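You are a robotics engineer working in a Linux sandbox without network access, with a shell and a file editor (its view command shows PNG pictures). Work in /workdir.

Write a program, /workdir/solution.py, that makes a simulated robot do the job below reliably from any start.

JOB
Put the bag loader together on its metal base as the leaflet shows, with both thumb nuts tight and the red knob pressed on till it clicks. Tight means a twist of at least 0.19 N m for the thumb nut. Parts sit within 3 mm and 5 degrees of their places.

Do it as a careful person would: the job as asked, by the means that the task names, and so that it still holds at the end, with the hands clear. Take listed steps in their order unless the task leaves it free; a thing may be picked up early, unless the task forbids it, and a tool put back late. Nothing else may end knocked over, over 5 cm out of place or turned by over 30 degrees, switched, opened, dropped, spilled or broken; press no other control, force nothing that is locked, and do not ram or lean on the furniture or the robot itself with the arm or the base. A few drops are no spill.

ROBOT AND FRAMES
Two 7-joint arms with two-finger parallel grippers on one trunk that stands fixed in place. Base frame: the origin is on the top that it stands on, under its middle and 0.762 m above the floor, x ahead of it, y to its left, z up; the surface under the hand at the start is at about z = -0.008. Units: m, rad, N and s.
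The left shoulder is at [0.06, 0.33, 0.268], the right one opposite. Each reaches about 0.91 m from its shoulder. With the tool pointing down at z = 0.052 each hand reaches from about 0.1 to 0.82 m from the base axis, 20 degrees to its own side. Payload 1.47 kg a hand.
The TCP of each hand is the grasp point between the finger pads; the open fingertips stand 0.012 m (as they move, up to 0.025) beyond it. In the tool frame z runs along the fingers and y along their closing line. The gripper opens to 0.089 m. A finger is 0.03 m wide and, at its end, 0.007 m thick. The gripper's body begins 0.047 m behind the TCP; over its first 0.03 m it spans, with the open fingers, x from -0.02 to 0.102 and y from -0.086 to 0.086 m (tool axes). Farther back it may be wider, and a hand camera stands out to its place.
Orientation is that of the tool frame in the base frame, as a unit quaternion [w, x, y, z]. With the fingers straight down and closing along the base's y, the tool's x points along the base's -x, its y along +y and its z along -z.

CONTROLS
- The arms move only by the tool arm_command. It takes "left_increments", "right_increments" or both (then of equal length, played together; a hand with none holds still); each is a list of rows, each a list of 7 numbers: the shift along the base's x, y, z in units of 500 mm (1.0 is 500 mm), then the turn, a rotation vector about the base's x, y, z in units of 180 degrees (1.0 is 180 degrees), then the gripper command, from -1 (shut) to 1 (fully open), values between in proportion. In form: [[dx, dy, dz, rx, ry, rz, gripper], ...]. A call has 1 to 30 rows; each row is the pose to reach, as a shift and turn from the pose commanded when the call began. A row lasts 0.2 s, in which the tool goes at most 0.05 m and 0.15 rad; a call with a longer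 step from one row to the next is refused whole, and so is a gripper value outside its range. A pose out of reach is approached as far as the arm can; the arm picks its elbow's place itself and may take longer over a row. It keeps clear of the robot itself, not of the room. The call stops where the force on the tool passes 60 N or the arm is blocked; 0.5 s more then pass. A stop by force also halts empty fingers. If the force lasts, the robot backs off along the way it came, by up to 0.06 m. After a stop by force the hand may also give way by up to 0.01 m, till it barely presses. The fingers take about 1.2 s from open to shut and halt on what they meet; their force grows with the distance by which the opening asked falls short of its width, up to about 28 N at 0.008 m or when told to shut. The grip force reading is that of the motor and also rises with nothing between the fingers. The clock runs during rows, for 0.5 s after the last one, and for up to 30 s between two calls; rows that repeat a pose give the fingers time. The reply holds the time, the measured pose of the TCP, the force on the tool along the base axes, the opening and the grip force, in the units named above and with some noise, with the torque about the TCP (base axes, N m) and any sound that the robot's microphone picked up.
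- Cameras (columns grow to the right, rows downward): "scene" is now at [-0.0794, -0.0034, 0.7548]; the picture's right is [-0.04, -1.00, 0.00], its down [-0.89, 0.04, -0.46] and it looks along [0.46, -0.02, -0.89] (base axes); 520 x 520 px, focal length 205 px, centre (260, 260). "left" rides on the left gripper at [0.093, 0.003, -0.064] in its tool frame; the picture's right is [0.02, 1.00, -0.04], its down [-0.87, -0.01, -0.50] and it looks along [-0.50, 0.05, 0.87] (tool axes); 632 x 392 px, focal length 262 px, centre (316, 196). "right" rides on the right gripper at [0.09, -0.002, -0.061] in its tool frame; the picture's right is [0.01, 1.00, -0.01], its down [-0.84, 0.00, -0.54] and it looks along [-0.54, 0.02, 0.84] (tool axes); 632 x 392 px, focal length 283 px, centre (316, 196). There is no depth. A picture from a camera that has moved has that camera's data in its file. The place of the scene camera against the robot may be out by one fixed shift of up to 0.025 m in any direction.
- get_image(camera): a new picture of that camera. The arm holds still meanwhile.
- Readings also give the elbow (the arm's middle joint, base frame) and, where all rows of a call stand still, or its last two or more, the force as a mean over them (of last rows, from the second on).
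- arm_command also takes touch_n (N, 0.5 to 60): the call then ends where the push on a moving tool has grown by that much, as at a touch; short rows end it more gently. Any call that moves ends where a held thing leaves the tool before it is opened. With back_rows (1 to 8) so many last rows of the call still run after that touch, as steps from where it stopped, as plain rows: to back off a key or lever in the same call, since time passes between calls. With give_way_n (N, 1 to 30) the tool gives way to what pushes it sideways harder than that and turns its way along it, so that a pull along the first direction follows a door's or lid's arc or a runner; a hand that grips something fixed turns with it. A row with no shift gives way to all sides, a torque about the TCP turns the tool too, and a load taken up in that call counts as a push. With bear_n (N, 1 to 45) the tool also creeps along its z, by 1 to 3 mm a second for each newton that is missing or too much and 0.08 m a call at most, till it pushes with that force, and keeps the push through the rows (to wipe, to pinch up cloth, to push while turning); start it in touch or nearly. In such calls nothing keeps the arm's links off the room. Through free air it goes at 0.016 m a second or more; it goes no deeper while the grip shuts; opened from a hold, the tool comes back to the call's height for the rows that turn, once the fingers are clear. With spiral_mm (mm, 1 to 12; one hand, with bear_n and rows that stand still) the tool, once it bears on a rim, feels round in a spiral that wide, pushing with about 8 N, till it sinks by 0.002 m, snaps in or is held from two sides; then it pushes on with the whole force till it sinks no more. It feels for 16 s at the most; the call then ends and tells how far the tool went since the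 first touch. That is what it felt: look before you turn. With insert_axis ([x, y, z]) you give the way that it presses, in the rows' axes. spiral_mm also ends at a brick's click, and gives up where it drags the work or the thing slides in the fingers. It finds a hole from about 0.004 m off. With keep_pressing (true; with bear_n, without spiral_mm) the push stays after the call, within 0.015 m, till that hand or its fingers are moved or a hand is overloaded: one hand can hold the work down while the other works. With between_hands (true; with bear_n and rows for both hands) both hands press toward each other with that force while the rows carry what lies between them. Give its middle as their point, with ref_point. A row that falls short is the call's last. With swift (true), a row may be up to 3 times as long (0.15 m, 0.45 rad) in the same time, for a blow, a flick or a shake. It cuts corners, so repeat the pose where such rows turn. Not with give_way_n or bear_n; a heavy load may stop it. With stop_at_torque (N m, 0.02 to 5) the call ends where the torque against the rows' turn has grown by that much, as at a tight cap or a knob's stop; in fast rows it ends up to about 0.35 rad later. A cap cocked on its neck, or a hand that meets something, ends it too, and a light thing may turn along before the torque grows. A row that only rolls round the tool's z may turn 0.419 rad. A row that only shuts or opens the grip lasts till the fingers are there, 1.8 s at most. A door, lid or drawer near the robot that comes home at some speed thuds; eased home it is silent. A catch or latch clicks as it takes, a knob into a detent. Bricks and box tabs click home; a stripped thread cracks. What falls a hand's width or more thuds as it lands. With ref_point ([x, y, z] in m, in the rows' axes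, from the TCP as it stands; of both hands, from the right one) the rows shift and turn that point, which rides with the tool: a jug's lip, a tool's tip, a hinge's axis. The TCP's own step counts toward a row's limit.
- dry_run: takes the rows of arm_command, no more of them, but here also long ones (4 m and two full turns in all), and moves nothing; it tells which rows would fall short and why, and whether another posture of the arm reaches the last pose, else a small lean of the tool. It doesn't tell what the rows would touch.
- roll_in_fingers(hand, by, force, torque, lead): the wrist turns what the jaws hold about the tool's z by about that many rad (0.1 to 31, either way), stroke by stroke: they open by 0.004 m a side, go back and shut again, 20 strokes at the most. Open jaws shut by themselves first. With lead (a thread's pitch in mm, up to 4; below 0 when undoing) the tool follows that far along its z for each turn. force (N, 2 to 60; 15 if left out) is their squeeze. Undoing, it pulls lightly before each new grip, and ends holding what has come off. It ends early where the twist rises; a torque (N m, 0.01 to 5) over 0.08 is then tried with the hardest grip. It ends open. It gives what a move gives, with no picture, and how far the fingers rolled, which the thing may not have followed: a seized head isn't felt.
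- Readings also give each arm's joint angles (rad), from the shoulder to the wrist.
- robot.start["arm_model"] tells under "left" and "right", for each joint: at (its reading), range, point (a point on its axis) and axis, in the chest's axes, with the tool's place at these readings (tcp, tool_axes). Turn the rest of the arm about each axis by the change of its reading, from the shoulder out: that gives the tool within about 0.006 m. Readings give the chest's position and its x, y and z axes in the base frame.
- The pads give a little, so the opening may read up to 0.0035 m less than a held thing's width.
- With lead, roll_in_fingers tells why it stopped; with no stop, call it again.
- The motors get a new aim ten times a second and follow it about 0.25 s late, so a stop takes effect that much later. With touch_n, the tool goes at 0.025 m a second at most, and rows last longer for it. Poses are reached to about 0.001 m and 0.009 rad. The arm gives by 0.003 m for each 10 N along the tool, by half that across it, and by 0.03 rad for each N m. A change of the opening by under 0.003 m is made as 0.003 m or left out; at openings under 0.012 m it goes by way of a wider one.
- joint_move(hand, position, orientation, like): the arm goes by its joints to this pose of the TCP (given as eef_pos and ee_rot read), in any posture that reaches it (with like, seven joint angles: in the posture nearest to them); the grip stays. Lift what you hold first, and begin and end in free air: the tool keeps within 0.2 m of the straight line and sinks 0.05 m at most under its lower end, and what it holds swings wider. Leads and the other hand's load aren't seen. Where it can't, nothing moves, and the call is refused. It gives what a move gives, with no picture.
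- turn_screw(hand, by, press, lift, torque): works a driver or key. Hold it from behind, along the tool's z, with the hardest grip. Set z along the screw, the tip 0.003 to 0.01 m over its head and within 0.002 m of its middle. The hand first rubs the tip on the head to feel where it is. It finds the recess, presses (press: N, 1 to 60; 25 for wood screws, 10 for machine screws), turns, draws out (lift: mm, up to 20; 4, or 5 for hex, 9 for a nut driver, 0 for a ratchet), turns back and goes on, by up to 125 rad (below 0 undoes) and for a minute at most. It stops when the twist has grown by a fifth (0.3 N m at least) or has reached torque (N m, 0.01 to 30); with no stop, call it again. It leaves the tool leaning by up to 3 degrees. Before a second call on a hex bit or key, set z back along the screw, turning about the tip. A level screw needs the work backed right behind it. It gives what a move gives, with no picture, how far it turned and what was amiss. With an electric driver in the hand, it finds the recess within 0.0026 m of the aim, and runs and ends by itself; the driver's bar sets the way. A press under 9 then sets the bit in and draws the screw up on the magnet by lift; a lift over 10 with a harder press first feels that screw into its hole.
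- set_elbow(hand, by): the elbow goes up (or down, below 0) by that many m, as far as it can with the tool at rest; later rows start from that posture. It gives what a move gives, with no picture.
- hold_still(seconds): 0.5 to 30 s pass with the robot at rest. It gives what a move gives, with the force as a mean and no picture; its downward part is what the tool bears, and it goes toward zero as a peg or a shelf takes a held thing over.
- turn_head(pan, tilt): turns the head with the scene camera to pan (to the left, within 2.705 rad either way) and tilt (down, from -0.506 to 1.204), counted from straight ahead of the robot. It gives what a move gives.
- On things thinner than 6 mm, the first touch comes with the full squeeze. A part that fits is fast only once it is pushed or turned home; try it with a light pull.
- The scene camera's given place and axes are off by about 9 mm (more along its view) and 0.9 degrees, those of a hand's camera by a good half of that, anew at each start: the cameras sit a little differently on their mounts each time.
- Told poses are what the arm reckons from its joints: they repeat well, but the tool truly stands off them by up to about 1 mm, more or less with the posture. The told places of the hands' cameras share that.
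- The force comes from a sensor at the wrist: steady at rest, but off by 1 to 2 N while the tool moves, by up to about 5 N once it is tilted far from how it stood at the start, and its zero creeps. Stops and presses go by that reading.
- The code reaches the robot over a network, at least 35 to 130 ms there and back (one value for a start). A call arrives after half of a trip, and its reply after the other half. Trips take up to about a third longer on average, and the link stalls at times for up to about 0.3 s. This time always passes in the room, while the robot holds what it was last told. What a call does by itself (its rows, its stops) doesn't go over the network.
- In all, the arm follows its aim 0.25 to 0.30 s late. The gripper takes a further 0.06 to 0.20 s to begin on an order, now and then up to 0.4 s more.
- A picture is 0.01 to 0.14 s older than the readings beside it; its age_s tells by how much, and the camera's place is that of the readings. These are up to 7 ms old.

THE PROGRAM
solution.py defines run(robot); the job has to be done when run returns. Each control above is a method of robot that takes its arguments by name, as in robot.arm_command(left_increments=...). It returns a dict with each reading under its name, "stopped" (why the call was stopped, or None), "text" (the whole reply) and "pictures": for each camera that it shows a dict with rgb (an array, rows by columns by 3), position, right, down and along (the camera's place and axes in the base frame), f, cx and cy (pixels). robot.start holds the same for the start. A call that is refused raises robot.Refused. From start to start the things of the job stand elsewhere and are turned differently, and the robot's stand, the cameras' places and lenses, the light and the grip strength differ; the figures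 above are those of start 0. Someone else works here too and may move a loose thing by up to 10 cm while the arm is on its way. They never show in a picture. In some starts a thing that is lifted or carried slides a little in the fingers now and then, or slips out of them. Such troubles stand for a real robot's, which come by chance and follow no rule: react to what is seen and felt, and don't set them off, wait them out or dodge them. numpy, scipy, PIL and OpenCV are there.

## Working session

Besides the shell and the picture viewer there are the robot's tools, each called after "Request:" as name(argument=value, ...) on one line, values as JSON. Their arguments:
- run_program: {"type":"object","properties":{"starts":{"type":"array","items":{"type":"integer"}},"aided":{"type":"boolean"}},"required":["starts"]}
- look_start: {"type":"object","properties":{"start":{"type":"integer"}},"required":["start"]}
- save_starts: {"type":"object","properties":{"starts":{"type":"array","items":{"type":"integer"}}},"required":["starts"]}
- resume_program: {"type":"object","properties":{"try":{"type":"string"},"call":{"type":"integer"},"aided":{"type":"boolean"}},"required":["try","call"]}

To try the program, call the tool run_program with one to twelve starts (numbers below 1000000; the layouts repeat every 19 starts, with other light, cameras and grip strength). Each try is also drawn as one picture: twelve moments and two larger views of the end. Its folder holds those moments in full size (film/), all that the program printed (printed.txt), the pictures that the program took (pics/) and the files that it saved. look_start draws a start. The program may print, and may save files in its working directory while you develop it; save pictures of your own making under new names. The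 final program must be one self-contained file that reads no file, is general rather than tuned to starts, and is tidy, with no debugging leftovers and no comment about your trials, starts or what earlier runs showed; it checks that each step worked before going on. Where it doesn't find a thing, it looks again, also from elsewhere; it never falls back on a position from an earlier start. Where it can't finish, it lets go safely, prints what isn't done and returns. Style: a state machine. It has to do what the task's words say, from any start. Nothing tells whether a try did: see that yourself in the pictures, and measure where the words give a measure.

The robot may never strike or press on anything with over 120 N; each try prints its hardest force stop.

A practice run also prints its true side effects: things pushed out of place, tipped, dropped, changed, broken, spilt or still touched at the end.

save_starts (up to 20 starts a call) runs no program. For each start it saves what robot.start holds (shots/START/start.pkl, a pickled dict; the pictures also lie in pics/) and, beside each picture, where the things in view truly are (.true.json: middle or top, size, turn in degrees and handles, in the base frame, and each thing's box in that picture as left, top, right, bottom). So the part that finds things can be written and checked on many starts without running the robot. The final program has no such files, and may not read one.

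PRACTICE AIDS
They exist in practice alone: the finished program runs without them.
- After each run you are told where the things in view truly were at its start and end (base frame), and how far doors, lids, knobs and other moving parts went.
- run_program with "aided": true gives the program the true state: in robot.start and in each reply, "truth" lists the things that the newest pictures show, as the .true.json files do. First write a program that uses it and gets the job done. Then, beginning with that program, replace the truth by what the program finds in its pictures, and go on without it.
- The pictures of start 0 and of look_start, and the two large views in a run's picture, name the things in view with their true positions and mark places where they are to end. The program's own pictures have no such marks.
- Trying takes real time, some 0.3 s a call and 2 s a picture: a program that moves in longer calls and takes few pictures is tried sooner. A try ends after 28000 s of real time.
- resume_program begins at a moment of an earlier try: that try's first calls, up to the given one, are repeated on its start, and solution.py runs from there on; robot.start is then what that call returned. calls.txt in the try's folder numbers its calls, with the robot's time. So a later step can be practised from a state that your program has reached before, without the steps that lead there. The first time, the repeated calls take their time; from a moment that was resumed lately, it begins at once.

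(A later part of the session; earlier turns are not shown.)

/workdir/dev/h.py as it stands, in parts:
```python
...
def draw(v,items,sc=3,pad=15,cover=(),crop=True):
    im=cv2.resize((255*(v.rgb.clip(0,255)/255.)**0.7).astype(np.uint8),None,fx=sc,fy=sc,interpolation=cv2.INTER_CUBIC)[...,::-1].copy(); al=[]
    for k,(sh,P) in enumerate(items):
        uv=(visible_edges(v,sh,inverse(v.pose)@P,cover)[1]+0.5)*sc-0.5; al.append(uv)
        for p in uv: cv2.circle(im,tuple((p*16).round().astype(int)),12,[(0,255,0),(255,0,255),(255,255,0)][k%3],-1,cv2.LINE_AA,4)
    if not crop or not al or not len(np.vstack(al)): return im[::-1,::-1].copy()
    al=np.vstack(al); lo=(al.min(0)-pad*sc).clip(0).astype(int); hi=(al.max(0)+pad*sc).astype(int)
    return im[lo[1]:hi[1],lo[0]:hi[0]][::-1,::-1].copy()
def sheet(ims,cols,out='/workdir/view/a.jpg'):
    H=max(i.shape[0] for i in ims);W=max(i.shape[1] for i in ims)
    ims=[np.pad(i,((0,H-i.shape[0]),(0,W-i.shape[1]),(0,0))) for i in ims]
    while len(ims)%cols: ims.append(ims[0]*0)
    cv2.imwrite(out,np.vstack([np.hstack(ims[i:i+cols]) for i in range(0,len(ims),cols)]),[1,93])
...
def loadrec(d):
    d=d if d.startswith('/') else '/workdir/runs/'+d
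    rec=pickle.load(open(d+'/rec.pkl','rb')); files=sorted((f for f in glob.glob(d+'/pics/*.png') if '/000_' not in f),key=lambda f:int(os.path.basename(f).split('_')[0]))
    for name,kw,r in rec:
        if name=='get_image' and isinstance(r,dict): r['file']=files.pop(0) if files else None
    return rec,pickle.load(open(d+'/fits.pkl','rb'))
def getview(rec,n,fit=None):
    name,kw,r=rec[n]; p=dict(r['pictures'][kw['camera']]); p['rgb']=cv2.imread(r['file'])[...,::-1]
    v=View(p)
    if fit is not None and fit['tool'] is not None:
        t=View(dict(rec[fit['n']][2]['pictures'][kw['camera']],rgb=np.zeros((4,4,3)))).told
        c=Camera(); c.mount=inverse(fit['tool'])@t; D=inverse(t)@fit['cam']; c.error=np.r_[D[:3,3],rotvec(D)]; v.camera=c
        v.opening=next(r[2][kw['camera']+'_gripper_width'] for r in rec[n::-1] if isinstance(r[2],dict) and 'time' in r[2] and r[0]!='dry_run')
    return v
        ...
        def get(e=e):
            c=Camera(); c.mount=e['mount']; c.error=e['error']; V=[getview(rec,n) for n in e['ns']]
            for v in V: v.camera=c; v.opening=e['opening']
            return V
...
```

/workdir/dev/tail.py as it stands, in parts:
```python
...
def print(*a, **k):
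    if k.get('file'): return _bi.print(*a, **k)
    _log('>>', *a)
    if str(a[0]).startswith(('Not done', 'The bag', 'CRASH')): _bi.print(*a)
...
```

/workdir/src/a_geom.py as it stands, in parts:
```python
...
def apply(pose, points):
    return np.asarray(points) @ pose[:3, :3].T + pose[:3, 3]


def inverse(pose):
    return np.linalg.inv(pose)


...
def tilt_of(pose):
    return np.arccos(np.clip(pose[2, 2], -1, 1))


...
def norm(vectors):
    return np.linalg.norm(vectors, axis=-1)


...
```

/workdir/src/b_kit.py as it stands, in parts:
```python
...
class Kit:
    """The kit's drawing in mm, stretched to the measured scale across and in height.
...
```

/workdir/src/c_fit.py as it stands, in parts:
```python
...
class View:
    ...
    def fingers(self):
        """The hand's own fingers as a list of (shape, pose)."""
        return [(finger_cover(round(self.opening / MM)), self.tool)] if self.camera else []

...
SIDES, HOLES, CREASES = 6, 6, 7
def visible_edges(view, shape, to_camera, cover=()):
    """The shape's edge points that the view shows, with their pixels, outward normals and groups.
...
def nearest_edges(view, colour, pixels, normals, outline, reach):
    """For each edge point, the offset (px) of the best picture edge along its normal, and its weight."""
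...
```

```bash
cd /workdir && cat dev/tail.py dev/build.py dev/drop.py dev/h.py dev/sum.py dev/lg.sh dev/show.py dev/t13.py dev/t16.py dev/ed.py; ls runs | tail -20
```

```text
# ======== development wrapper (not part of the final program)
import pickle as _pk, time as _tm, traceback as _tb, glob as _gl, re as _re, os as _os
np.set_printoptions(precision=2, suppress=True, linewidth=200)
_LOG = open('log.txt', 'w'); _N = [0]; _REC = []; _FITS = []
def _log(*a): print(*a, file=_LOG, flush=True)
import builtins as _bi
def print(*a, **k):
    if k.get('file'): return _bi.print(*a, **k)
    _log('>>', *a)
    if str(a[0]).startswith(('Not done', 'The bag', 'CRASH')): _bi.print(*a)
_STD = _re.compile(r'^(time|left_|right_|chest|head pan|(left|right) joints allow|taken|stops so far)')
def _loadrec(d):
    rec = _pk.load(open(d + '/rec.pkl', 'rb')); files = sorted(f for f in _gl.glob(d + '/pics/*.png') if '/000_' not in f)
    files.sort(key=lambda f: int(_os.path.basename(f).split('_')[0]))
    for name, kw, r in rec:
        if name == 'get_image' and isinstance(r, dict):
            r['pictures'][kw['camera']]['rgb'] = cv2.imread(files.pop(0))[..., ::-1]
    return rec
def _strip(r):
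    r = dict(r); r['pictures'] = {c: {k: v for k, v in p.items() if k != 'rgb'} for c, p in (r.get('pictures') or {}).items()}; return r
class _Proxy:
    def __init__(s, robot, replay=None, upto=0):
        s._r = robot; s.Refused = robot.Refused; s._q = []
        if replay:
            rec = _loadrec(replay); s.start = rec[0][2]; s._q = rec[1:upto + 1]
        else: s.start = robot.start
        _REC.append(('start', {}, _strip(s.start)))
    def __getattr__(s, name):
        def f(**kw):
            _N[0] += 1
            try:
                if s._q:
                    n, _, r = s._q.pop(0); assert n == name, ('replay differs', _N[0], n, name)
                    if not isinstance(r, dict): raise s.Refused(r)
                else: r = getattr(s._r, name)(**kw)
            except s.Refused as e:
                _REC.append((name, kw, str(e))); _log(_N[0], name, 'REFUSED', e); raise
            _REC.append((name, kw, _strip(r)))
            h = kw.get('hand') or ('left' if 'left_increments' in kw else 'right')
            extra = ' | '.join(l for l in r['text'].split('\n') if not _STD.match(l))
            opt = {k: (round(v, 2) if isinstance(v, float) else v) for k, v in kw.items() if not k.endswith('increments') and k not in ('hand', 'position', 'orientation', 'like')}
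            if name == 'get_image': _log(_N[0], 'img', kw['camera'])
            elif name == 'dry_run': _log(_N[0], 'dry', h[0], 'ok' if 'every row' in extra else extra[:200])
            else:
                rows = kw.get(h + '_increments'); d = ''
                if rows: d = 'n%d d%s' % (len(rows), (np.array(rows[-1][:3]) * 500).round(1))
                _log(_N[0], 't%.0f' % r['time'], '' if name == 'arm_command' else name, h[0], d, opt or '', 'p', (np.array(r[h + '_eef_pos']) * 1000).round(1), 'F', r[h + '_wrist_force'], 'w%.1f' % (r[h + '_gripper_width'] * 1000), 'g%.0f' % r[h + '_grasp_force'], 'q7 %.1f' % r[h + '_joint angles'][6], extra)
            return r
        return f
def _six(D): return np.r_[D[:3, 3] * 1000, rotvec(D) / DEG]
def _pp(P): return '%s yaw %.1f tilt %.1f' % ((P[:3, 3] * 1000).round(1), yaw_of(P) / DEG, tilt_of(P) / DEG)
_QUIET = [0]; _JOB = []; _ST = ['']; _EP = []
_v0 = View.__init__
def _v1(s, *a, **k): _v0(s, *a, **k); s.n = _N[0]
View.__init__ = _v1
def _kind(shape):
    return next((k for k, v in _JOB[0].scene.kit.shapes.items() if v is shape), '?') if _JOB else '?'
def _keep(v, kind, P, q): _FITS.append(dict(n=v.n, kind=kind, pose=P, q=q, cam=v.pose, tool=v.tool if v.camera else None, opening=v.opening, s=(_JOB[0].scene.kit.across, _JOB[0].scene.kit.height)))
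_fp = fit_pose
def fit_pose(views, shape, pose, *a, **k):
    P, q = _fp(views, shape, pose, *a, **k)
    if not _QUIET[0]:
        _log('   fit', _kind(shape), 'q%.2f' % q, _pp(P), 'd', np.r_[(P[:3, 3] - pose[:3, 3]) * 1000, rotvec(P @ inverse(pose)) / DEG]); _keep(views[-1], _kind(shape), P, q)
    return P, q
_cal = calibrate
def calibrate(views, *a):
    P, kit, q = _cal(views, *a); _log('   CAL', views[0].camera.error * 1000, _pp(P), '%.4f %.4f q%.2f' % (kit.across, kit.height, q)); return P, kit, q
_OWNER = next(c for c in list(globals().values()) if isinstance(c, type) and 'sightings' in vars(c))
_sg = _OWNER.sightings
def _sg1(s, view, kind, *a, **k):
    _QUIET[0] += 1
    try: out = _sg(s, view, kind, *a, **k)
    finally: _QUIET[0] -= 1
    if out: _log('   see', kind, '; '.join('q%.2f %s' % (x.support, _pp(x.pose)) for x in out))
    for x in out:
        for v in view: _keep(v, kind, x.pose, x.support)
    return out
_OWNER.sightings = _sg1
_up = Scene.update
def _up1(s, views, centre, radius, wanted):
    c = views[0].camera
    _EP.append(dict(state=_ST[0], ns=[v.n for v in views], opening=views[0].opening, mount=c.mount.copy(), error=c.error.copy(), s=(s.kit.across, s.kit.height), base=s.base.copy(), done={STEPS.index(k): v.copy() for k, v in s.done.items()}, centre=centre, radius=radius, wanted=wanted))
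    return _up(s, views, centre, radius, wanted)
Scene.update = _up1
_si = Scene.sits
def _si1(s, step, pose, *a):
    ok = _si(s, step, pose, *a); P = inverse(s.base) @ pose; e = (P - s.kit.seat(step))[:3, 3] * 1000
    if norm(e) < 15: _log('>> sits', STEPS.index(step), ok, e.round(1), 'tilt %.1f yaw %.1f' % (tilt_of(P) / DEG, (yaw_of(P) / DEG + 45) % 90 - 45))
    return ok
Scene.sits = _si1
def _wrap(name):
    f = getattr(Job, name)
    def g(s, *a):
        _ST[0] = name; _log('==', name, STEPS.index(s.step) if s.step else 8, 'cpu %.0f' % _tm.process_time()); return f(s, *a)
    g.__name__ = name; setattr(Job, name, g)
for _n in _STATES: _wrap(_n)
def _judge(robot, job):
    T = robot.get_image(camera='scene')['truth']; B = [t for t in T if t['name'] == 'loader base'] or [t for r in _REC if isinstance(r[2], dict) for t in r[2].get('truth', []) if t['name'] == 'loader base'][-1:]
    b = B[0]; kit = job.scene.kit; sz = b['size'][2] / 0.068; s = b['size'][0] / 0.12
    P = frame(pos=(*b['centre'][:2], b['foot_top_z'][0] + 0.03 * sz)) @ turn(z=b['yaw'] * DEG); out = []
    for st in STEPS:
        name = {'knob': 'pusher knob'}.get(st.kind, KINDS[st.kind].name); want = np.array(st.seat) * (s, s, sz)
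        C = [(apply(inverse(P), (*t['centre'][:2], t['foot_top_z'][0] + 0.006 * sz if st.kind == 'pusher' else t['centre'][2])) * 1000 - want, t) for t in T if t['name'] == name]
        if not C: out.append('?'); continue
        e, t = min(C, key=lambda c: norm(c[0])); dy = 0 if KINDS[st.kind].symmetry > 2 else abs((t['yaw'] - b['yaw'] + 45) % 90 - 45)
        out.append('%.0f' % norm(e) + ('!%s' % e.round(0) if norm(e) > 2.4 else '') + ('!a%.0f' % max(dy, t['tilt']) if max(dy, t['tilt']) > 2.5 else ''))
    _log('>> JUDGE', ' '.join(out))
def run(robot):
    job = Job(_Proxy(robot, *_REPLAY)); _JOB.append(job)
    if '_hook' in globals(): _hook(job)
    try:
        job.run()
        if 'truth' in robot.start: _judge(robot, job)
    except Exception:
        _log(_tb.format_exc()); print('CRASH', _tb.format_exc()[-300:])
    finally:
        _pk.dump(_REC, open('rec.pkl', 'wb')); _pk.dump(_FITS, open('fits.pkl', 'wb')); _pk.dump(_EP, open('eps.pkl', 'wb'))
import sys,glob,re
core=''.join(open(f).read() for f in sorted(glob.glob('/workdir/src/*.py')))
def dev(replay=(),extra=''):
    job=core[core.index('class Job'):]
    names=[n for n in re.findall(r'\n\n    def (\w+)\(self\):',job) if n!='run' and re.search(r'self\.'+n+r'\b(?!\()',job)]
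    return core+'\n_STATES=%r\n_REPLAY=%r\n'%(names,tuple(replay))+extra+open('/workdir/dev/tail.py').read()
if __name__=='__main__':
    a=sys.argv[1:]; extra=''.join(open(x).read() for x in a if x.endswith('.py')); a=[x for x in a if not x.endswith('.py')]
    out=core if a==['final'] else dev(('/workdir/'+a[0],int(a[1])) if a else (),extra)
    compile(out,'solution.py','exec'); open('/workdir/solution.py','w').write(out)

def _hook(job):
    """Lets each part fall once (sometimes twice) at a random place on its way."""
    rng = np.random.default_rng(int(1e4 * abs(sum(job.robot.start['left_eef_pos']))) + SEED)
    left = {}; play = Hand.play
    def f(s, poses, **o):
        if job.held is None or _ST[0] not in ('carry', 'insert') or 'spiral_mm' in o or STEPS.index(job.step) not in DROPS: return play(s, poses, **o)
        if job.step not in left:
            goal = job.scene.base @ job.seat @ inverse(job.held); top = job.route(goal)[1][2, 3]
            down = top - goal[2, 3] - job.kind.entry * MM; total = top - s.aim[2, 3] + apart(goal, s.aim) + down
            left[job.step] = max(0.005, total - rng.uniform(0.4 * down, down + NEAR))
        here = s.aim
        for k, p in enumerate(poses):
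            d = norm((p - here)[:3, 3]); left[job.step] -= d
            if left[job.step] < 0:
                at = shift(*(p - here)[:3, 3] * left[job.step] / d) @ p; left[job.step] = 9e9
                play(s, poses[:k] + [at]); s.command = 2 * (s.opening + 0.025) / FULL_OPENING - 1; play(s, [at] * 2); s.command = -1.0
                _log('>> INJECT', job.step.kind, (apply(inverse(job.scene.base), (at @ job.held)[:3, 3]) * 1000).round())
                r = dict(play(s, [shift(z=0.01) @ at] * 6)); r['stopped'] = 'the held thing left the tool (injected)'; return r
            here = p
        return play(s, poses, **o)
    Hand.play = f
SEED = 0; NEAR = 0.09; DROPS = range(8)
import glob,pickle,json,sys,time
for _f in sorted(glob.glob('/workdir/src/*.py')): exec(compile(open(_f).read(),_f,'exec'))
np.set_printoptions(precision=2,suppress=True,linewidth=170)
def draw(v,items,sc=3,pad=15,cover=(),crop=True):
    im=cv2.resize((255*(v.rgb.clip(0,255)/255.)**0.7).astype(np.uint8),None,fx=sc,fy=sc,interpolation=cv2.INTER_CUBIC)[...,::-1].copy(); al=[]
    for k,(sh,P) in enumerate(items):
        uv=(visible_edges(v,sh,inverse(v.pose)@P,cover)[1]+0.5)*sc-0.5; al.append(uv)
        for p in uv: cv2.circle(im,tuple((p*16).round().astype(int)),12,[(0,255,0),(255,0,255),(255,255,0)][k%3],-1,cv2.LINE_AA,4)
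    if not crop or not al or not len(np.vstack(al)): return im[::-1,::-1].copy()
    al=np.vstack(al); lo=(al.min(0)-pad*sc).clip(0).astype(int); hi=(al.max(0)+pad*sc).astype(int)
    return im[lo[1]:hi[1],lo[0]:hi[0]][::-1,::-1].copy()
def sheet(ims,cols,out='/workdir/view/a.jpg'):
    H=max(i.shape[0] for i in ims);W=max(i.shape[1] for i in ims)
    ims=[np.pad(i,((0,H-i.shape[0]),(0,W-i.shape[1]),(0,0))) for i in ims]
    while len(ims)%cols: ims.append(ims[0]*0)
    cv2.imwrite(out,np.vstack([np.hstack(ims[i:i+cols]) for i in range(0,len(ims),cols)]),[1,93])
def load4(st):
    S=pickle.load(open(f'/workdir/runs/004_start{st}/shots.pkl','rb')); s0=pickle.load(open(f'/workdir/shots/{st}/start.pkl','rb'))
    T=json.load(open(f'/workdir/shots/{st}/pics/000_scene.true.json'))['things']
    out=[]; C={}
    for h in('left','right'):
        q=s0[h+'_ee_rot']; tool=frame(Rotation.from_quat([*q[1:],q[0]]).as_matrix(),s0[h+'_eef_pos'])
        C[h]=Camera(); C[h].note_mount(inverse(tool)@View(s0['pictures'][h]).told)
    for s in S:
        h=s['cam']
        if h=='scene': continue
        v=View(s['pictures'][h],C[h]); v.h=h; v.tag=s['tag']; out.append(v)
    return out,T
import os
def loadrec(d):
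    d=d if d.startswith('/') else '/workdir/runs/'+d
    rec=pickle.load(open(d+'/rec.pkl','rb')); files=sorted((f for f in glob.glob(d+'/pics/*.png') if '/000_' not in f),key=lambda f:int(os.path.basename(f).split('_')[0]))
    for name,kw,r in rec:
        if name=='get_image' and isinstance(r,dict): r['file']=files.pop(0) if files else None
    return rec,pickle.load(open(d+'/fits.pkl','rb'))
def getview(rec,n,fit=None):
    name,kw,r=rec[n]; p=dict(r['pictures'][kw['camera']]); p['rgb']=cv2.imread(r['file'])[...,::-1]
    v=View(p)
    if fit is not None and fit['tool'] is not None:
        t=View(dict(rec[fit['n']][2]['pictures'][kw['camera']],rgb=np.zeros((4,4,3)))).told
        c=Camera(); c.mount=inverse(fit['tool'])@t; D=inverse(t)@fit['cam']; c.error=np.r_[D[:3,3],rotvec(D)]; v.camera=c
        v.opening=next(r[2][kw['camera']+'_gripper_width'] for r in rec[n::-1] if isinstance(r[2],dict) and 'time' in r[2] and r[0]!='dry_run')
    return v
import re
NAME={k:v.name for k,v in KINDS.items()}; NAME['knob']='pusher knob'
def episodes(d):
    rec,fits=loadrec(d); kits={}
    for e in pickle.load(open('/workdir/runs/'+d+'/eps.pkl','rb')):
        sc=Scene([(0,0),(.06,.33),(.06,-.33)]); sc.kit=kits.get(e['s']) or kits.setdefault(e['s'],Kit(*e['s'])); sc.base=e['base']; sc.done={STEPS[k]:v for k,v in e['done'].items()}
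        def get(e=e):
            c=Camera(); c.mount=e['mount']; c.error=e['error']; V=[getview(rec,n) for n in e['ns']]
            for v in V: v.camera=c; v.opening=e['opening']
            return V
        T=[]
        for n in e['ns'][::-1]: T+=[t for t in rec[n][2].get('truth',[]) if not any(u['name']==t['name'] and norm(np.subtract(u['centre'],t['centre']))<.004 for u in T)]
        yield e,get,T,sc
# sum.py prefix... : compact summary of runs
import sys,glob,re,os
AB=dict(find_base='F',calibrate_hand='C',survey='S',choose='',inspect='i',pick='p',carry='c',set_down='D',insert='n',release='',check='k',screw='W',press='P',recover='R',finish='END',shove='H',review='V',unscrew='U')
for pre in sys.argv[1:]:
    if pre.startswith('-'): continue
    for d in sorted(glob.glob('/workdir/runs/'+pre+'*')):
        if not os.path.exists(d+'/log.txt'): continue
        L=open(d+'/log.txt').read().split('\n'); seq=''; last=None; n=0; tr=[]; cpu=0
        for l in L:
            m=re.match(r'(\d+) ',l)
            if m: n=int(m[1])
            if l.startswith('=='):
                w=l.split(); cpu=w[4]
                if w[2]!=last: seq+=' '+w[2]; last=w[2]
                seq+=AB.get(w[1],w[1])
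            if l.startswith(('>> Trouble','>> Not','>> CRASH','>> The hand')):
                t=re.sub(r'stopped in row \d+ \((l|r)\w+ hand\): |; the commanded.*|Trouble: |>> |the ','',l); tr.append('%d:%s'%(n,t.replace('held thing left tool','DROP')[:60]))
            if l.startswith('>> JUDGE'): tr.append(l[3:])
        print(os.path.basename(d),'n%d cpu%s'%(n,cpu),seq,'|','; '.join(tr))
#!/bin/bash
# lg.sh run 'from' 'to'
sed -n "/$2/,/$3/p" /workdir/runs/$1/log.txt | sed -e 's/; the commanded pose.*//' -e 's/the force on the tool changed by as much as was asked/TOUCH/' -e 's/ (\(left\|right\) hand)//' -e 's/  */ /g' -e 's/hand would fall short//' -e "s/'//g" | cut -c1-${4:-170}
# show.py run n [n...]  : draws the fits made on these pictures
exec(open('/workdir/dev/h.py').read())
a=[x for x in sys.argv[1:] if '=' not in x]; o=dict(x.split('=') for x in sys.argv[1:] if '=' in x)
rec,fits=loadrec(a[0]); ims=[]
for n in map(int,a[1:]):
    F=[f for f in fits if f['n']==n]
    v=getview(rec,n,F[0] if F else None)
    kit=Kit(*F[0]['s']) if F else None
    im=draw(v,[(kit.shapes[f['kind']],f['pose']) for f in F if f['kind'] in kit.shapes and 'raw' not in o],sc=float(o.get('sc',2)),pad=int(o.get('pad',20)),crop='full' not in o)
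    cv2.putText(im,str(n),(5,18),0,0.6,(0,255,255),2); ims.append(im)
sheet(ims,int(o.get('cols',2)))
exec(open('/workdir/dev/h.py').read())
ims=[]
for a in sys.argv[1:]:
    d,ns=a.split(':'); rec,fits=loadrec(d)
    for n in map(int,ns.split(',')):
        F=[f for f in fits if f['n']==n and f['kind']=='nut']; kit=Kit(*F[0]['s']); v=getview(rec,n,F[0])
        im=draw(v,[(kit.shapes['nut'],F[0]['pose'])],sc=4,pad=9); ims.append(im)
        sh=kit.shapes['nut']; tc=inverse(v.pose)@F[0]['pose']
        _,ev=fit_edges([(v,sh,lambda u:tc@nudge(u),v.fingers())],[1e-5]*6,2)
        ag,g=ev[0]; print(d,n,'q%.2f'%support(ev),[(int((g==k).sum()),round(float(ag[g==k].mean()),1)) for k in range(8) if (g==k).any()])
sheet(ims,4)
exec(open('/workdir/dev/h.py').read())
S=[]
for d in sorted(glob.glob('/workdir/runs/01[45]*')):
    rec,fits=loadrec(d); seen=set()
    for f in fits:
        if f['kind']=='nut' and f['q']>.47 and f['n'] not in seen and norm(f['cam'][:3,3]-f['pose'][:3,3])<.16 and tilt_of(f['pose'])<.02:
            seen.add(f['n']); S.append((getview(rec,f['n'],f),f))
            if len(seen)>4: break
print(len(S))
K={}
def test(pieces,hole):
    out=[]
    for v,f in S:
        kit=K.setdefault(f['s'],None) or Kit(*f['s']); K[f['s']]=kit
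        sh=kit.shape([apply(turn(z=15*DEG),lathe(p,sides=12)) for p in pieces],[(hole,8,0)],'yellow')
        out.append(fit_pose([v],sh,f['pose'],STILL,1*MM)[1])
    print(pieces,hole,'%.3f'%np.mean(out))
for z in(-1.5,-2,-2.5,-2.75,-3): test([[(14,z),(14,8)]],3.1)
for r in(8,9,10,11): test([[(14,-3),(14,8)],[(r,-8),(r,-3)]],3.1)
def ed(f,*pairs):
    p='/workdir/'+f; s=open(p).read()
    for old,new in zip(pairs[::2],pairs[1::2]):
        if isinstance(old,tuple):
            a=s.index(old[0]); b=s.index(old[1],a+1) if old[1] else len(s); s=s[:a]+new+s[b:]
        else:
            assert s.count(old)==1,(s.count(old),old); s=s.replace(old,new)
    open(p,'w').write(s)
012_start0
012_start1
012_start2
013_start0
013_start1
013_start2
013_start3
013_start4
013_start5
014_start3
015_start0
015_start1
015_start2
015_start4
015_start5
015_start6
015_start7
015_start8
016_start2
017_start4
```

```bash
cd /workdir && python3 dev/sum.py 017 && bash dev/lg.sh 017_start4 '== choose 7' '== finish' 150 | grep -v dry | head -110
```

```text
017_start4 n353 cpu80  0FCSCSipcnk 1ipcnk 2ipcnk 3ipcnk 4ipcnkWk 5ipcnkWk 6ipcnk 7ipcnnnkPk 8END | JUDGE 1 1 2 0 0 1 4![-4. -0.  1.] 4![-4. -0.  0.]
== choose 7 cpu 71
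== inspect 7 cpu 72
294 t786 r n13 d[ -79.3 -210.3 14.8] p [ 247.4 -342.6 144.4] F [0.2, 0.5, -0.3] w88.8 g0 q7 0.9 
295 img right
296 t788 r n11 d[ 0. 0. -11.2] p [ 247.3 -342.7 132.8] F [0.1, 0.5, 0.0] w88.8 g0 q7 -0.0 
297 img right
 see knob q0.61 [ 216.5 -343. 14.1] yaw 0.9 tilt 0.0
== choose 7 cpu 78
== pick 7 cpu 78
299 t797 r n2 d[0. 0. 0.] p [ 247.4 -342.6 132.9] F [0.2, 0.5, -0.1] w38.4 g0 q7 -0.0 
300 t798 r n4 d[ -1. 1. -26.7] p [ 247.1 -341.2 105.9] F [0.0, 0.6, -0.1] w38.4 g0 q7 -0.0 
301 t802 r n16 d[-13.9 -0.2 -42.8] {touch_n: 8} p [ 233.5 -341.7 63.1] F [0.0, 0.4, 0.0] w38.4 g0 q7 -0.0 
302 img right
 fit knob q0.48 [ 215.6 -343.2 14.2] yaw 0.9 tilt 0.0 d [-0.92 -0.2 0.06 -0. -0. 0. ]
 fit knob q0.56 [ 216.5 -343. 14.5] yaw 0.9 tilt 0.0 d [ 0.07 -0. 0.33 -0. 0. 0. ]
303 t805 r n11 d[ -9.2 -0.1 -28.2] {touch_n: 8} p [ 223.6 -341.5 35.1] F [0.3, 0.6, -0.1] w38.4 g0 q7 -0.0 
304 t806 r n2 d[0. 0. 0.] p [ 223.7 -341.5 35.1] F [0.3, 0.4, 0.1] w25.6 g28 q7 -0.0 
305 t808 r n6 d[ 0. 0. 14.8] {touch_n: 8} p [ 224.1 -341.6 49.5] F [0.0, 0.4, -0.1] w25.6 g28 q7 -0.0 
== carry 7 cpu 78
307 t814 r n23 d[101.2 217.2 67.3] p [ 325.2 -124.5 117. ] F [0.1, 0.6, 0.1] w25.6 g28 q7 -0.9 
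308 t815 r n2 d[ 0. 0. -0.] p [ 325.1 -124.8 117. ] F [0.1, 0.5, 0.0] w25.6 g28 q7 -0.9 
== insert 7 cpu 78
309 img right
 fit knob q0.53 [ 328.4 -132.3 96.2] yaw 113.9 tilt 0.3 d [ 0.31 -0.83 0.09 0.08 0.01 -0. ]
 fit knob q0.56 [ 329.1 -134.1 95.5] yaw 113.9 tilt 0.2 d [ 0.75 -1.8 -0.68 -0.36 -0.19 -0. ]
310 t816 r n2 d[-0.3 0.9 0. ] p [ 325.4 -123.7 117. ] F [0.1, 0.5, 0.1] w25.6 g28 q7 -0.9 
311 t818 r n6 d[ 0. 0. -13.] {touch_n: 6} p [ 324.3 -123.4 104. ] F [0.2, 0.4, 0.2] w25.6 g28 q7 -0.9 
312 img right
 fit knob q0.59 [ 327.9 -131.3 83. ] yaw 113.9 tilt 0.3 d [ 0.24 -0.54 -0.19 0.01 -0.05 -0. ]
 fit knob q0.60 [ 328.4 -132.3 82.6] yaw 113.9 tilt 0.2 d [ 0.43 -0.98 -0.39 -0.17 -0.1 0. ]
 fit base q0.55 [ 329.6 -104.8 30.7] yaw -96.3 tilt 0.1 d [-0. 0.03 -0.04 -0.05 0.04 0.08]
313 t819 r n2 d[-0.2 0.6 0.2] {touch_n: 6} p [ 324.4 -123.3 104.1] F [0.2, 0.3, 0.2] w25.6 g28 q7 -0.9 
314 t821 r n11 d[ 0. 0. -18.8] {touch_n: 5} p [ 324.9 -123.5 99. ] F [0.2, 0.5, 0.2] w25.6 g28 q7 -0.9 stopped in row 6: TOUCH
315 t822 r n8 d[ 0. 0. -13.3] {touch_n: 8} p [ 324.8 -123.3 98.5] F [0.3, 0.7, 0.2] w25.6 g28 q7 -0.9 stopped in row 4: TOUCH
316 t824 r n6 d[ 0. 0. 14.8] {touch_n: 10} p [ 324.9 -123.4 113.6] F [0.2, 0.4, 0.1] w25.6 g28 q7 -0.9 
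== insert 7 cpu 78
317 img right
 fit knob q0.58 [ 328.4 -131.7 92.4] yaw 113.9 tilt 0.2 d [ 0.14 -0.34 -0.17 -0.26 -0.12 -0. ]
 fit knob q0.58 [ 328.8 -132.7 92.1] yaw 113.9 tilt 0.4 d [ 0.38 -0.93 -0.35 -0.36 -0.16 -0. ]
318 t825 r n2 d[-0.2 0.2 0. ] p [ 324.8 -123.6 113.4] F [0.1, 0.5, 0.1] w25.6 g28 q7 -0.9 
319 t826 r n4 d[ 0. 0. -8.6] {touch_n: 6} p [ 324.7 -123.5 104.8] F [0.2, 0.6, 0.2] w25.6 g28 q7 -0.9 
320 img right
 fit knob q0.59 [ 328.6 -132.4 83.6] yaw 113.9 tilt 0.3 d [ 0.22 -0.56 -0.17 -0.17 -0.08 -0. ]
 fit knob q0.60 [ 328.8 -133. 83.4] yaw 113.9 tilt 0.5 d [ 0.23 -0.58 -0.24 -0.23 -0.1 -0. ]
 fit base q0.55 [ 329.7 -104.9 30.5] yaw -96.2 tilt 0.0 d [ 0.13 -0.15 -0.22 0. 0.03 0.18]
321 t828 r n2 d[ 0. 0.3 -0. ] {touch_n: 6} p [ 325. -122.3 105. ] F [0.2, 0.5, 0.0] w25.6 g28 q7 -0.9 
322 t830 r n11 d[ 0. 0. -18.8] {touch_n: 5} p [ 325.2 -122.5 97.8] F [0.0, 0.5, 0.2] w25.6 g28 q7 -0.9 stopped in row 7: TOUCH
323 t831 r n7 d[ 0. 0. -11.9] {touch_n: 8} p [ 325.3 -122.6 97. ] F [0.1, 0.7, 0.4] w25.6 g28 q7 -0.9 stopped in row 4: TOUCH
324 t833 r n6 d[ 0. 0. 14.8] {touch_n: 10} p [ 324.8 -122.5 111.9] F [0.1, 0.6, 0.1] w25.6 g28 q7 -0.9 
== insert 7 cpu 79
325 img right
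 fit knob q0.58 [ 328.6 -131.2 90.1] yaw 114.4 tilt 0.2 d [ 0.05 -0.17 -0.09 -0.11 -0.07 0. ]
 fit knob q0.57 [ 328.6 -131.3 90. ] yaw 114.4 tilt 0.2 d [ 0.04 -0.12 -0.05 -0.05 -0.04 0. ]
326 t834 r n2 d[-0.2 0.3 0. ] p [ 324.8 -122.8 111.7] F [0.0, 0.6, 0.1] w25.6 g28 q7 -0.9 
327 t835 r n4 d[ 0. 0. -6.8] {touch_n: 6} p [ 324.5 -122.6 105.4] F [0.1, 0.7, 0.3] w25.6 g27 q7 -0.9 
328 img right
 fit knob q0.58 [ 328.1 -131.5 83.9] yaw 113.9 tilt 0.3 d [ 0.03 -0.08 -0.03 -0.06 -0.02 -0. ]
 fit knob q0.59 [ 328.1 -131.5 83.9] yaw 113.9 tilt 0.2 d [ 0.01 -0.07 -0.02 -0.04 -0.01 -0. ]
 fit base q0.54 [ 329.6 -104.8 30.5] yaw -96.3 tilt 0.0 d [-0.03 -0.01 -0.2 -0.01 0.02 0.13]
329 t837 r n2 d[-0. 0. -0.2] {touch_n: 6} p [ 324.5 -122.6 105.3] F [0.2, 0.6, 0.2] w25.6 g28 q7 -0.9 
330 t839 r n11 d[ 0. 0. -18.8] {touch_n: 5} p [ 325.1 -121.8 89.8] F [-0.1, 0.7, 1.3] w25.6 g28 q7 -0.9 stopped in row 11: TOUCH
331 t841 r n2 d[0. 0. 0.] p [ 325.1 -121.9 89.7] F [0.1, 0.7, 0.3] w34.4 g0 q7 -0.9 
332 t842 r n5 d[-2.4 5.5 43.1] p [ 322.3 -116.6 133.3] F [0.4, 0.7, 0.2] w34.4 g0 q7 -1.0 
== check 7 cpu 79
334 t847 r n14 d[ 6.1 -14.5 22. ] p [ 328.8 -131.1 155.2] F [0.0, 0.7, 0.2] w88.8 g0 q7 -0.3 
335 img right
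336 t850 r n11 d[0. 0. 0.] p [ 328.4 -131. 155. ] F [0.1, 0.6, 0.2] w88.8 g0 q7 -1.3 
337 img right
 fit knob q0.64 [ 327.3 -128.1 69.3] yaw 114.8 tilt 0.1 d [-0.13 4.26 0.39 -0.06 0.08 1.19]
 fit knob q0.65 [ 327.3 -128. 69.6] yaw 115.1 tilt 0.1 d [-0.09 4.37 -0.33 -0.09 0.07 1.47]
 fit knob q0.66 [ 327.2 -128. 69.7] yaw 112.1 tilt 1.3 d [-0.17 -0.02 0.04 -0.42 1.1 -2.99]
 fit base q0.62 [ 329.5 -104.6 30.8] yaw -96.4 tilt 0.0 d [-0.06 0.2 0. 0. -0. -0.03]
>> sits 7 True [-4.8 0.4 0.7] tilt 0.1 yaw 31.5
== press 7 cpu 79
338 t852 r n2 d[0. 0. 0.] p [ 328.4 -131. 154.9] F [0.0, 0.5, 0.1] w0.0 g22 q7 -1.3 
339 t854 r n4 d[ -0.1 4.4 -23.7] p [ 328.3 -126.8 131.4] F [0.0, 0.3, 0.2] w0.0 g23 q7 -1.3 
340 t857 r n17 d[ 0. 0. -30.] {touch_n: 3} p [ 328.3 -126.3 106.1] F [-0.2, 0.5, 1.0] w0.0 g23 q7 -1.3 stopped in row 15: TOUCH
341 t858 r n2 d[-1. -1.6 -2. ] p [ 328.2 -127.5 106.3] F [0.1, 1.1, 3.9] w0.0 g22 q7 -1.3 
342 t859 r n2 d[-0.8 -0.3 -2. ] p [ 328.6 -127.4 106.1] F [-0.5, 0.5, 7.9] w0.0 g22 q7 -1.3 
343 t860 r n2 d[-1.4 -0.5 -2. ] p [ 328.1 -127.3 105.9] F [0.3, 0.2, 10.8] w0.0 g22 q7 -1.3 
344 t861 r n2 d[-0.7 -0.7 -2. ] p [ 327.9 -127.6 105.8] F [0.0, 0.8, 12.5] w0.0 g22 q7 -1.3 
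345 t862 r n2 d[-0.6 -0.2 -2. ] p [ 327.6 -127.5 104.8] F [0.8, 0.8, 14.4] w0.0 g22 q7 -1.3 heard: snap
346 t864 r n7 d[ 4.5 3.3 15. ] p [ 328.5 -126. 111.2] F [-0.1, 0.7, 0.2] w0.0 g23 q7 -1.3 
347 t866 r n4 d[ 0. 0. 20.] p [ 328.5 -127. 131.2] F [-0.2, 0.5, 0.0] w0.0 g23 q7 -1.3 
== check 7 cpu 79
349 t870 r n11 d[ 0. 0. 23.9] p [ 328.7 -126.7 155.3] F [-0.1, 0.4, 0.2] w88.8 g0 q7 -0.3 
350 img right
351 t873 r n11 d[0. 0. 0.] p [ 328.6 -126.8 155. ] F [-0.1, 0.3, 0.4] w88.8 g0 q7 -1.3 
352 img right
 fit knob q0.65 [ 327.4 -128.8 68.4] yaw 117.8 tilt 0.2 d [ 0.03 -0.87 -0.59 -0.18 -0.05 2.76]
 fit knob q0.64 [ 327.4 -128.6 68.8] yaw 117.6 tilt 0.1 d [ 0.07 -0.64 -1.13 -0.15 -0.04 2.48]
 fit knob q0.66 [ 327.3 -129.1 68. ] yaw 127.6 tilt 0.8 d [-0.09 -0.3 -0.38 -0.59 0.05 9.78]
 fit base q0.60 [ 329.6 -105. 30.7] yaw -96.3 tilt 0.0 d [ 0.08 -0.4 -0.01 -0. -0. 0.13]
>> sits 7 True [-4.4 0.4 -0.6] tilt 0.2 yaw 34.1
 fit plate q0.64 [332.7 -79.9 32.7] yaw -95.9 tilt 0.0 d [-0.12 -0.52 -0.02 0.01 0. -0.13]
 fit rail q0.71 [ 369.3 -108.7 39.2] yaw 83.9 tilt 0.0 d [-0.4 -0.27 -0.41 0.01 -0.01 0.52]
 fit rail q0.63 [291.3 -99.5 39.5] yaw 83.7 tilt 0.0 d [ 0.05 0.57 -0.04 0. 0. 0.01]
 fit bar q0.74 [333.4 -69.3 52.6] yaw 174.2 tilt 0.0 d [-0.24 0.13 0.3 0.01 -0. -0.17]
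 fit pusher q0.51 [ 326.8 -132.7 40.8] yaw -5.8 tilt 0.1 d [-0.72 -0.2 0.3 0.07 -0.07 0.17]
>> sits 6 True [-0.4 0.2 0.3] tilt 0.1 yaw 0.5
== finish 8 cpu 80
```

```bash
cd /workdir && python3 dev/show.py 017_start4 297 302 309 328 337 352 sc=3 cols=3 pad=25
```

```text
(no output)
```

View /workdir/view/a.jpg

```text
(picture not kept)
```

```bash
cd /workdir && cat > dev/t19.py <<'E'
exec(open('/workdir/dev/h.py').read())
d=sys.argv[1]; rec,fits=loadrec(d)
for n in range(int(sys.argv[2]),min(len(rec),int(sys.argv[3]))):
    name,kw,r=rec[n]
    if name=='get_image':
        print(n,[(t['name'],(np.array(t['centre'])*1000).round(1).tolist(),t['yaw'],t['tilt']) for t in r.get('truth',[]) if any(k in t['name'] for k in sys.argv[4:])])
E
python3 dev/t19.py 017_start4 270 360 pusher base; bash dev/lg.sh 017_start4 '== insert 6' '== choose 7' 150 | grep -v dry
```

```text
273 [('pusher block', [383.0, -252.0, 18.0], 172.0, 0), ('pusher knob', [217.0, -343.0, 15.0], -8.0, 0), ('loader base', [330.0, -105.0, 35.0], -96.0, 0)]
279 [('pusher block', [327.0, -133.0, 99.0], 84.0, 0), ('pusher knob', [217.0, -343.0, 15.0], -8.0, 0), ('loader base', [330.0, -105.0, 35.0], -96.0, 0)]
282 [('pusher block', [327.0, -134.0, 67.0], 84.0, 0), ('pusher knob', [217.0, -343.0, 15.0], -8.0, 0), ('loader base', [330.0, -105.0, 35.0], -96.0, 0)]
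289 [('pusher block', [328.0, -132.0, 51.0], 84.0, 0), ('pusher knob', [217.0, -343.0, 15.0], -8.0, 0), ('loader base', [330.0, -105.0, 35.0], -96.0, 0)]
291 [('pusher block', [328.0, -132.0, 51.0], 84.0, 0), ('pusher knob', [217.0, -343.0, 15.0], -8.0, 0), ('loader base', [330.0, -105.0, 35.0], -96.0, 0)]
295 [('pusher block', [328.0, -132.0, 51.0], 84.0, 0), ('pusher knob', [217.0, -343.0, 15.0], -8.0, 0), ('loader base', [330.0, -105.0, 35.0], -96.0, 0)]
297 [('pusher block', [328.0, -132.0, 51.0], 84.0, 0), ('pusher knob', [217.0, -343.0, 15.0], -8.0, 0), ('loader base', [330.0, -105.0, 35.0], -96.0, 0)]
302 [('pusher block', [328.0, -132.0, 51.0], 84.0, 0), ('pusher knob', [217.0, -343.0, 15.0], -8.0, 0), ('loader base', [330.0, -105.0, 35.0], -96.0, 0)]
309 [('pusher block', [328.0, -132.0, 51.0], 84.0, 0), ('pusher knob', [328.0, -131.0, 97.0], 104.0, 0), ('loader base', [330.0, -105.0, 35.0], -96.0, 0)]
312 [('pusher block', [328.0, -132.0, 51.0], 84.0, 0), ('pusher knob', [327.0, -130.0, 83.0], 104.0, 0), ('loader base', [330.0, -105.0, 35.0], -96.0, 0)]
317 [('pusher block', [329.0, -131.0, 51.0], 84.0, 0), ('pusher knob', [327.0, -130.0, 93.0], 104.0, 1), ('loader base', [330.0, -105.0, 35.0], -96.0, 0)]
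320 [('pusher block', [329.0, -131.0, 51.0], 84.0, 0), ('pusher knob', [327.0, -130.0, 84.0], 104.0, 1), ('loader base', [330.0, -105.0, 35.0], -96.0, 0)]
325 [('pusher block', [328.0, -129.0, 51.0], 84.0, 0), ('pusher knob', [327.0, -128.0, 91.0], 104.0, 0), ('loader base', [330.0, -105.0, 35.0], -96.0, 0)]
328 [('pusher block', [328.0, -129.0, 51.0], 84.0, 0), ('pusher knob', [327.0, -129.0, 85.0], 104.0, 0), ('loader base', [330.0, -105.0, 35.0], -96.0, 0)]
335 [('pusher block', [328.0, -128.0, 51.0], 84.0, 0), ('pusher knob', [328.0, -128.0, 70.0], 104.0, 0), ('loader base', [330.0, -105.0, 35.0], -96.0, 0)]
337 [('pusher block', [328.0, -128.0, 51.0], 84.0, 0), ('pusher knob', [328.0, -128.0, 70.0], 104.0, 0), ('loader base', [330.0, -105.0, 35.0], -96.0, 0)]
350 [('pusher block', [327.0, -129.0, 51.0], 84.0, 0), ('pusher knob', [327.0, -129.0, 68.0], 104.0, 0), ('loader base', [330.0, -105.0, 35.0], -96.0, 0)]
352 [('pusher block', [327.0, -129.0, 51.0], 84.0, 0), ('pusher knob', [327.0, -129.0, 68.0], 104.0, 0), ('loader base', [330.0, -105.0, 35.0], -96.0, 0)]
== insert 6 cpu 71
279 img right
 fit pusher q0.61 [ 326.4 -133.1 89.8] yaw -6.1 tilt 0.2 d [-0.56 0.12 0.15 0.07 0.03 0.07]
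 fit pusher q0.61 [ 326. -133.1 89.6] yaw -6.1 tilt 1.3 d [-0.38 0.03 -0.13 0.16 1.29 0.01]
280 t764 r n2 d[ 0.5 -0.1 0. ] p [ 327.8 -133.3 110. ] F [0.0, 0.2, -0.5] w30.0 g29 q7 0.6 
281 t767 r n12 d[ 0. 0. -31.7] {touch_n: 6} p [ 327.6 -133.4 78.2] F [0.1, 0.5, -0.2] w30.0 g28 q7 0.6 
282 img right
 fit pusher q0.60 [ 326.2 -133.5 57.5] yaw -6.0 tilt 0.3 d [-0.06 -0.03 -0.15 0.03 0.16 0.02]
 fit pusher q0.60 [ 325.8 -133.5 57.5] yaw -6.0 tilt 1.8 d [-0.38 0.04 -0. 0.16 1.68 -0.01]
 fit base q0.59 [ 329.4 -104.9 31.3] yaw -96.5 tilt 0.1 d [-0.39 0.25 0.58 0.02 -0.06 -0.07]
283 t768 r n2 d[-0.5 0.3 0.7] {touch_n: 6} p [ 327.7 -133.3 79.1] F [0.1, 0.4, -0.2] w30.0 g28 q7 0.6 
284 t772 r n12 d[ 0. 0. -21.7] {touch_n: 5} p [ 328.1 -132.1 61.5] F [0.0, 0.5, 0.7] w30.0 g28 q7 0.7 stopped in row 12: TOUCH
285 t773 r n2 d[0. 0. 0.] p [ 328.1 -132.1 61.5] F [0.1, 0.4, 0.1] w38.0 g0 q7 0.7 
286 t775 r n7 d[-0.1 0. 67.8] p [ 327.4 -132.7 129.3] F [0.0, 0.4, -0.2] w38.0 g0 q7 0.6 
== check 6 cpu 71
288 t779 r n11 d[-0.5 -0.1 0. ] p [ 327.5 -132.7 129.2] F [0.0, 0.4, 0.0] w88.8 g0 q7 -0.4 
289 img right
290 t782 r n11 d[0. 0. 0.] p [ 327.4 -132.5 128.8] F [0.1, 0.4, -0.3] w88.8 g0 q7 0.6 
291 img right
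 fit pusher q0.68 [ 327.4 -132.3 41.4] yaw -6.1 tilt 0.3 d [ 0.71 0.94 0.89 -0.19 0.27 0.32]
 fit pusher q0.68 [ 327.7 -132.2 41.9] yaw -6.1 tilt 0.5 d [ 0.33 0.16 0.45 0.28 0.22 -0.07]
 fit base q0.62 [ 329.6 -104.8 30.8] yaw -96.4 tilt 0.0 d [-0.24 0.33 0. 0. -0. 0. ]
>> sits 6 True [-0.7 0.9 0.9] tilt 0.3 yaw 0.3
 fit plate q0.64 [332.9 -79.1 32.8] yaw -96.1 tilt 0.0 d [ 0.04 0.09 0.11 -0.01 -0. -0.2 ]
 fit rail q0.66 [ 369.3 -108. 39.8] yaw 84.0 tilt 0.0 d [-0.29 0.31 0.21 -0. -0. 0.64]
 fit rail q0.65 [291.1 -99.5 39.6] yaw 83.9 tilt 0.0 d [-0.1 0.27 0.01 0.01 0.02 0.28]
 fit bar q0.72 [333.2 -69.4 52.5] yaw 174.1 tilt 0.0 d [-0.45 -0.09 0.18 0.01 -0. -0.15]
 fit pusher q0.68 [ 327.4 -132.3 41.5] yaw -6.1 tilt 0.3 d [ 0.03 0. 0.91 -0.16 0.31 -0.04]
>> sits 6 True [-0.7 0.9 0.9] tilt 0.3 yaw 0.3
== choose 7 cpu 71
```

```bash
cd /workdir && cat > dev/t20.py <<'E'
exec(open('/workdir/dev/h.py').read())
kind=sys.argv[1]; acc=collections.defaultdict(list); ims=[]
for d in sorted(glob.glob('/workdir/runs/01[3457]*')):
    try: rec,fits=loadrec(d)
    except Exception: continue
    last={}
    for f in fits:
        if f['kind']==kind and f['q']>.45 and norm(f['cam'][:3,3]-f['pose'][:3,3])<.165 and tilt_of(f['pose'])<.01: 
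            if f['n'] not in last or f['opening']>.034: last[f['n']]=f
    for n,f in last.items():
        kit=Kit(*f['s']); sh=kit.shapes[kind]; v=getview(rec,n,f); tc=inverse(v.pose)@f['pose']
        pts,px,nr,g=visible_edges(v,sh,tc,v.fingers())
        off,w=nearest_edges(v,sh.colour,px,nr,g<SIDES,2.5)
        mm=off*apply(tc,pts)[:,2]/v.focal*1000; P=pts/kit.mm
        for p,m,ww,gg,nn in zip(P,mm,w,g,nr):
            if ww>.5: acc[(int(round(p[2]/2)*2), 'crease' if gg>=SIDES else 'side' if abs(nn[0])>.7 else 'tb')].append(m)
        if len(ims)<8 and (len(ims)%2==0)==(f['opening']>.034): ims.append(draw(v,[(sh,f['pose'])],sc=6,pad=8))
for k in sorted(acc): print(k,len(acc[k]),'%.2f'%np.median(acc[k]))
sheet(ims,4)
E
python3 dev/t20.py knob
```

```text
(-12, 'side') 149 -0.01
(-12, 'tb') 164 -0.22
(-10, 'side') 33 0.50
(-8, 'side') 21 0.98
(-6, 'side') 6 0.15
(-4, 'crease') 103 0.27
(-4, 'side') 12 0.19
(-4, 'tb') 23 1.18
(-2, 'side') 11 0.08
(-2, 'tb') 13 1.16
(0, 'side') 24 -0.20
(0, 'tb') 27 0.94
(2, 'side') 5 0.24
(2, 'tb') 24 0.66
(4, 'side') 72 0.00
(4, 'tb') 23 0.75
(6, 'side') 14 -0.06
(8, 'crease') 262 -0.06
(8, 'side') 67 0.05
(8, 'tb') 57 -0.01
(10, 'side') 4 -0.07
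(10, 'tb') 38 -0.07
(12, 'crease') 443 0.00
(12, 'side') 14 0.03
(12, 'tb') 260 -0.02
```

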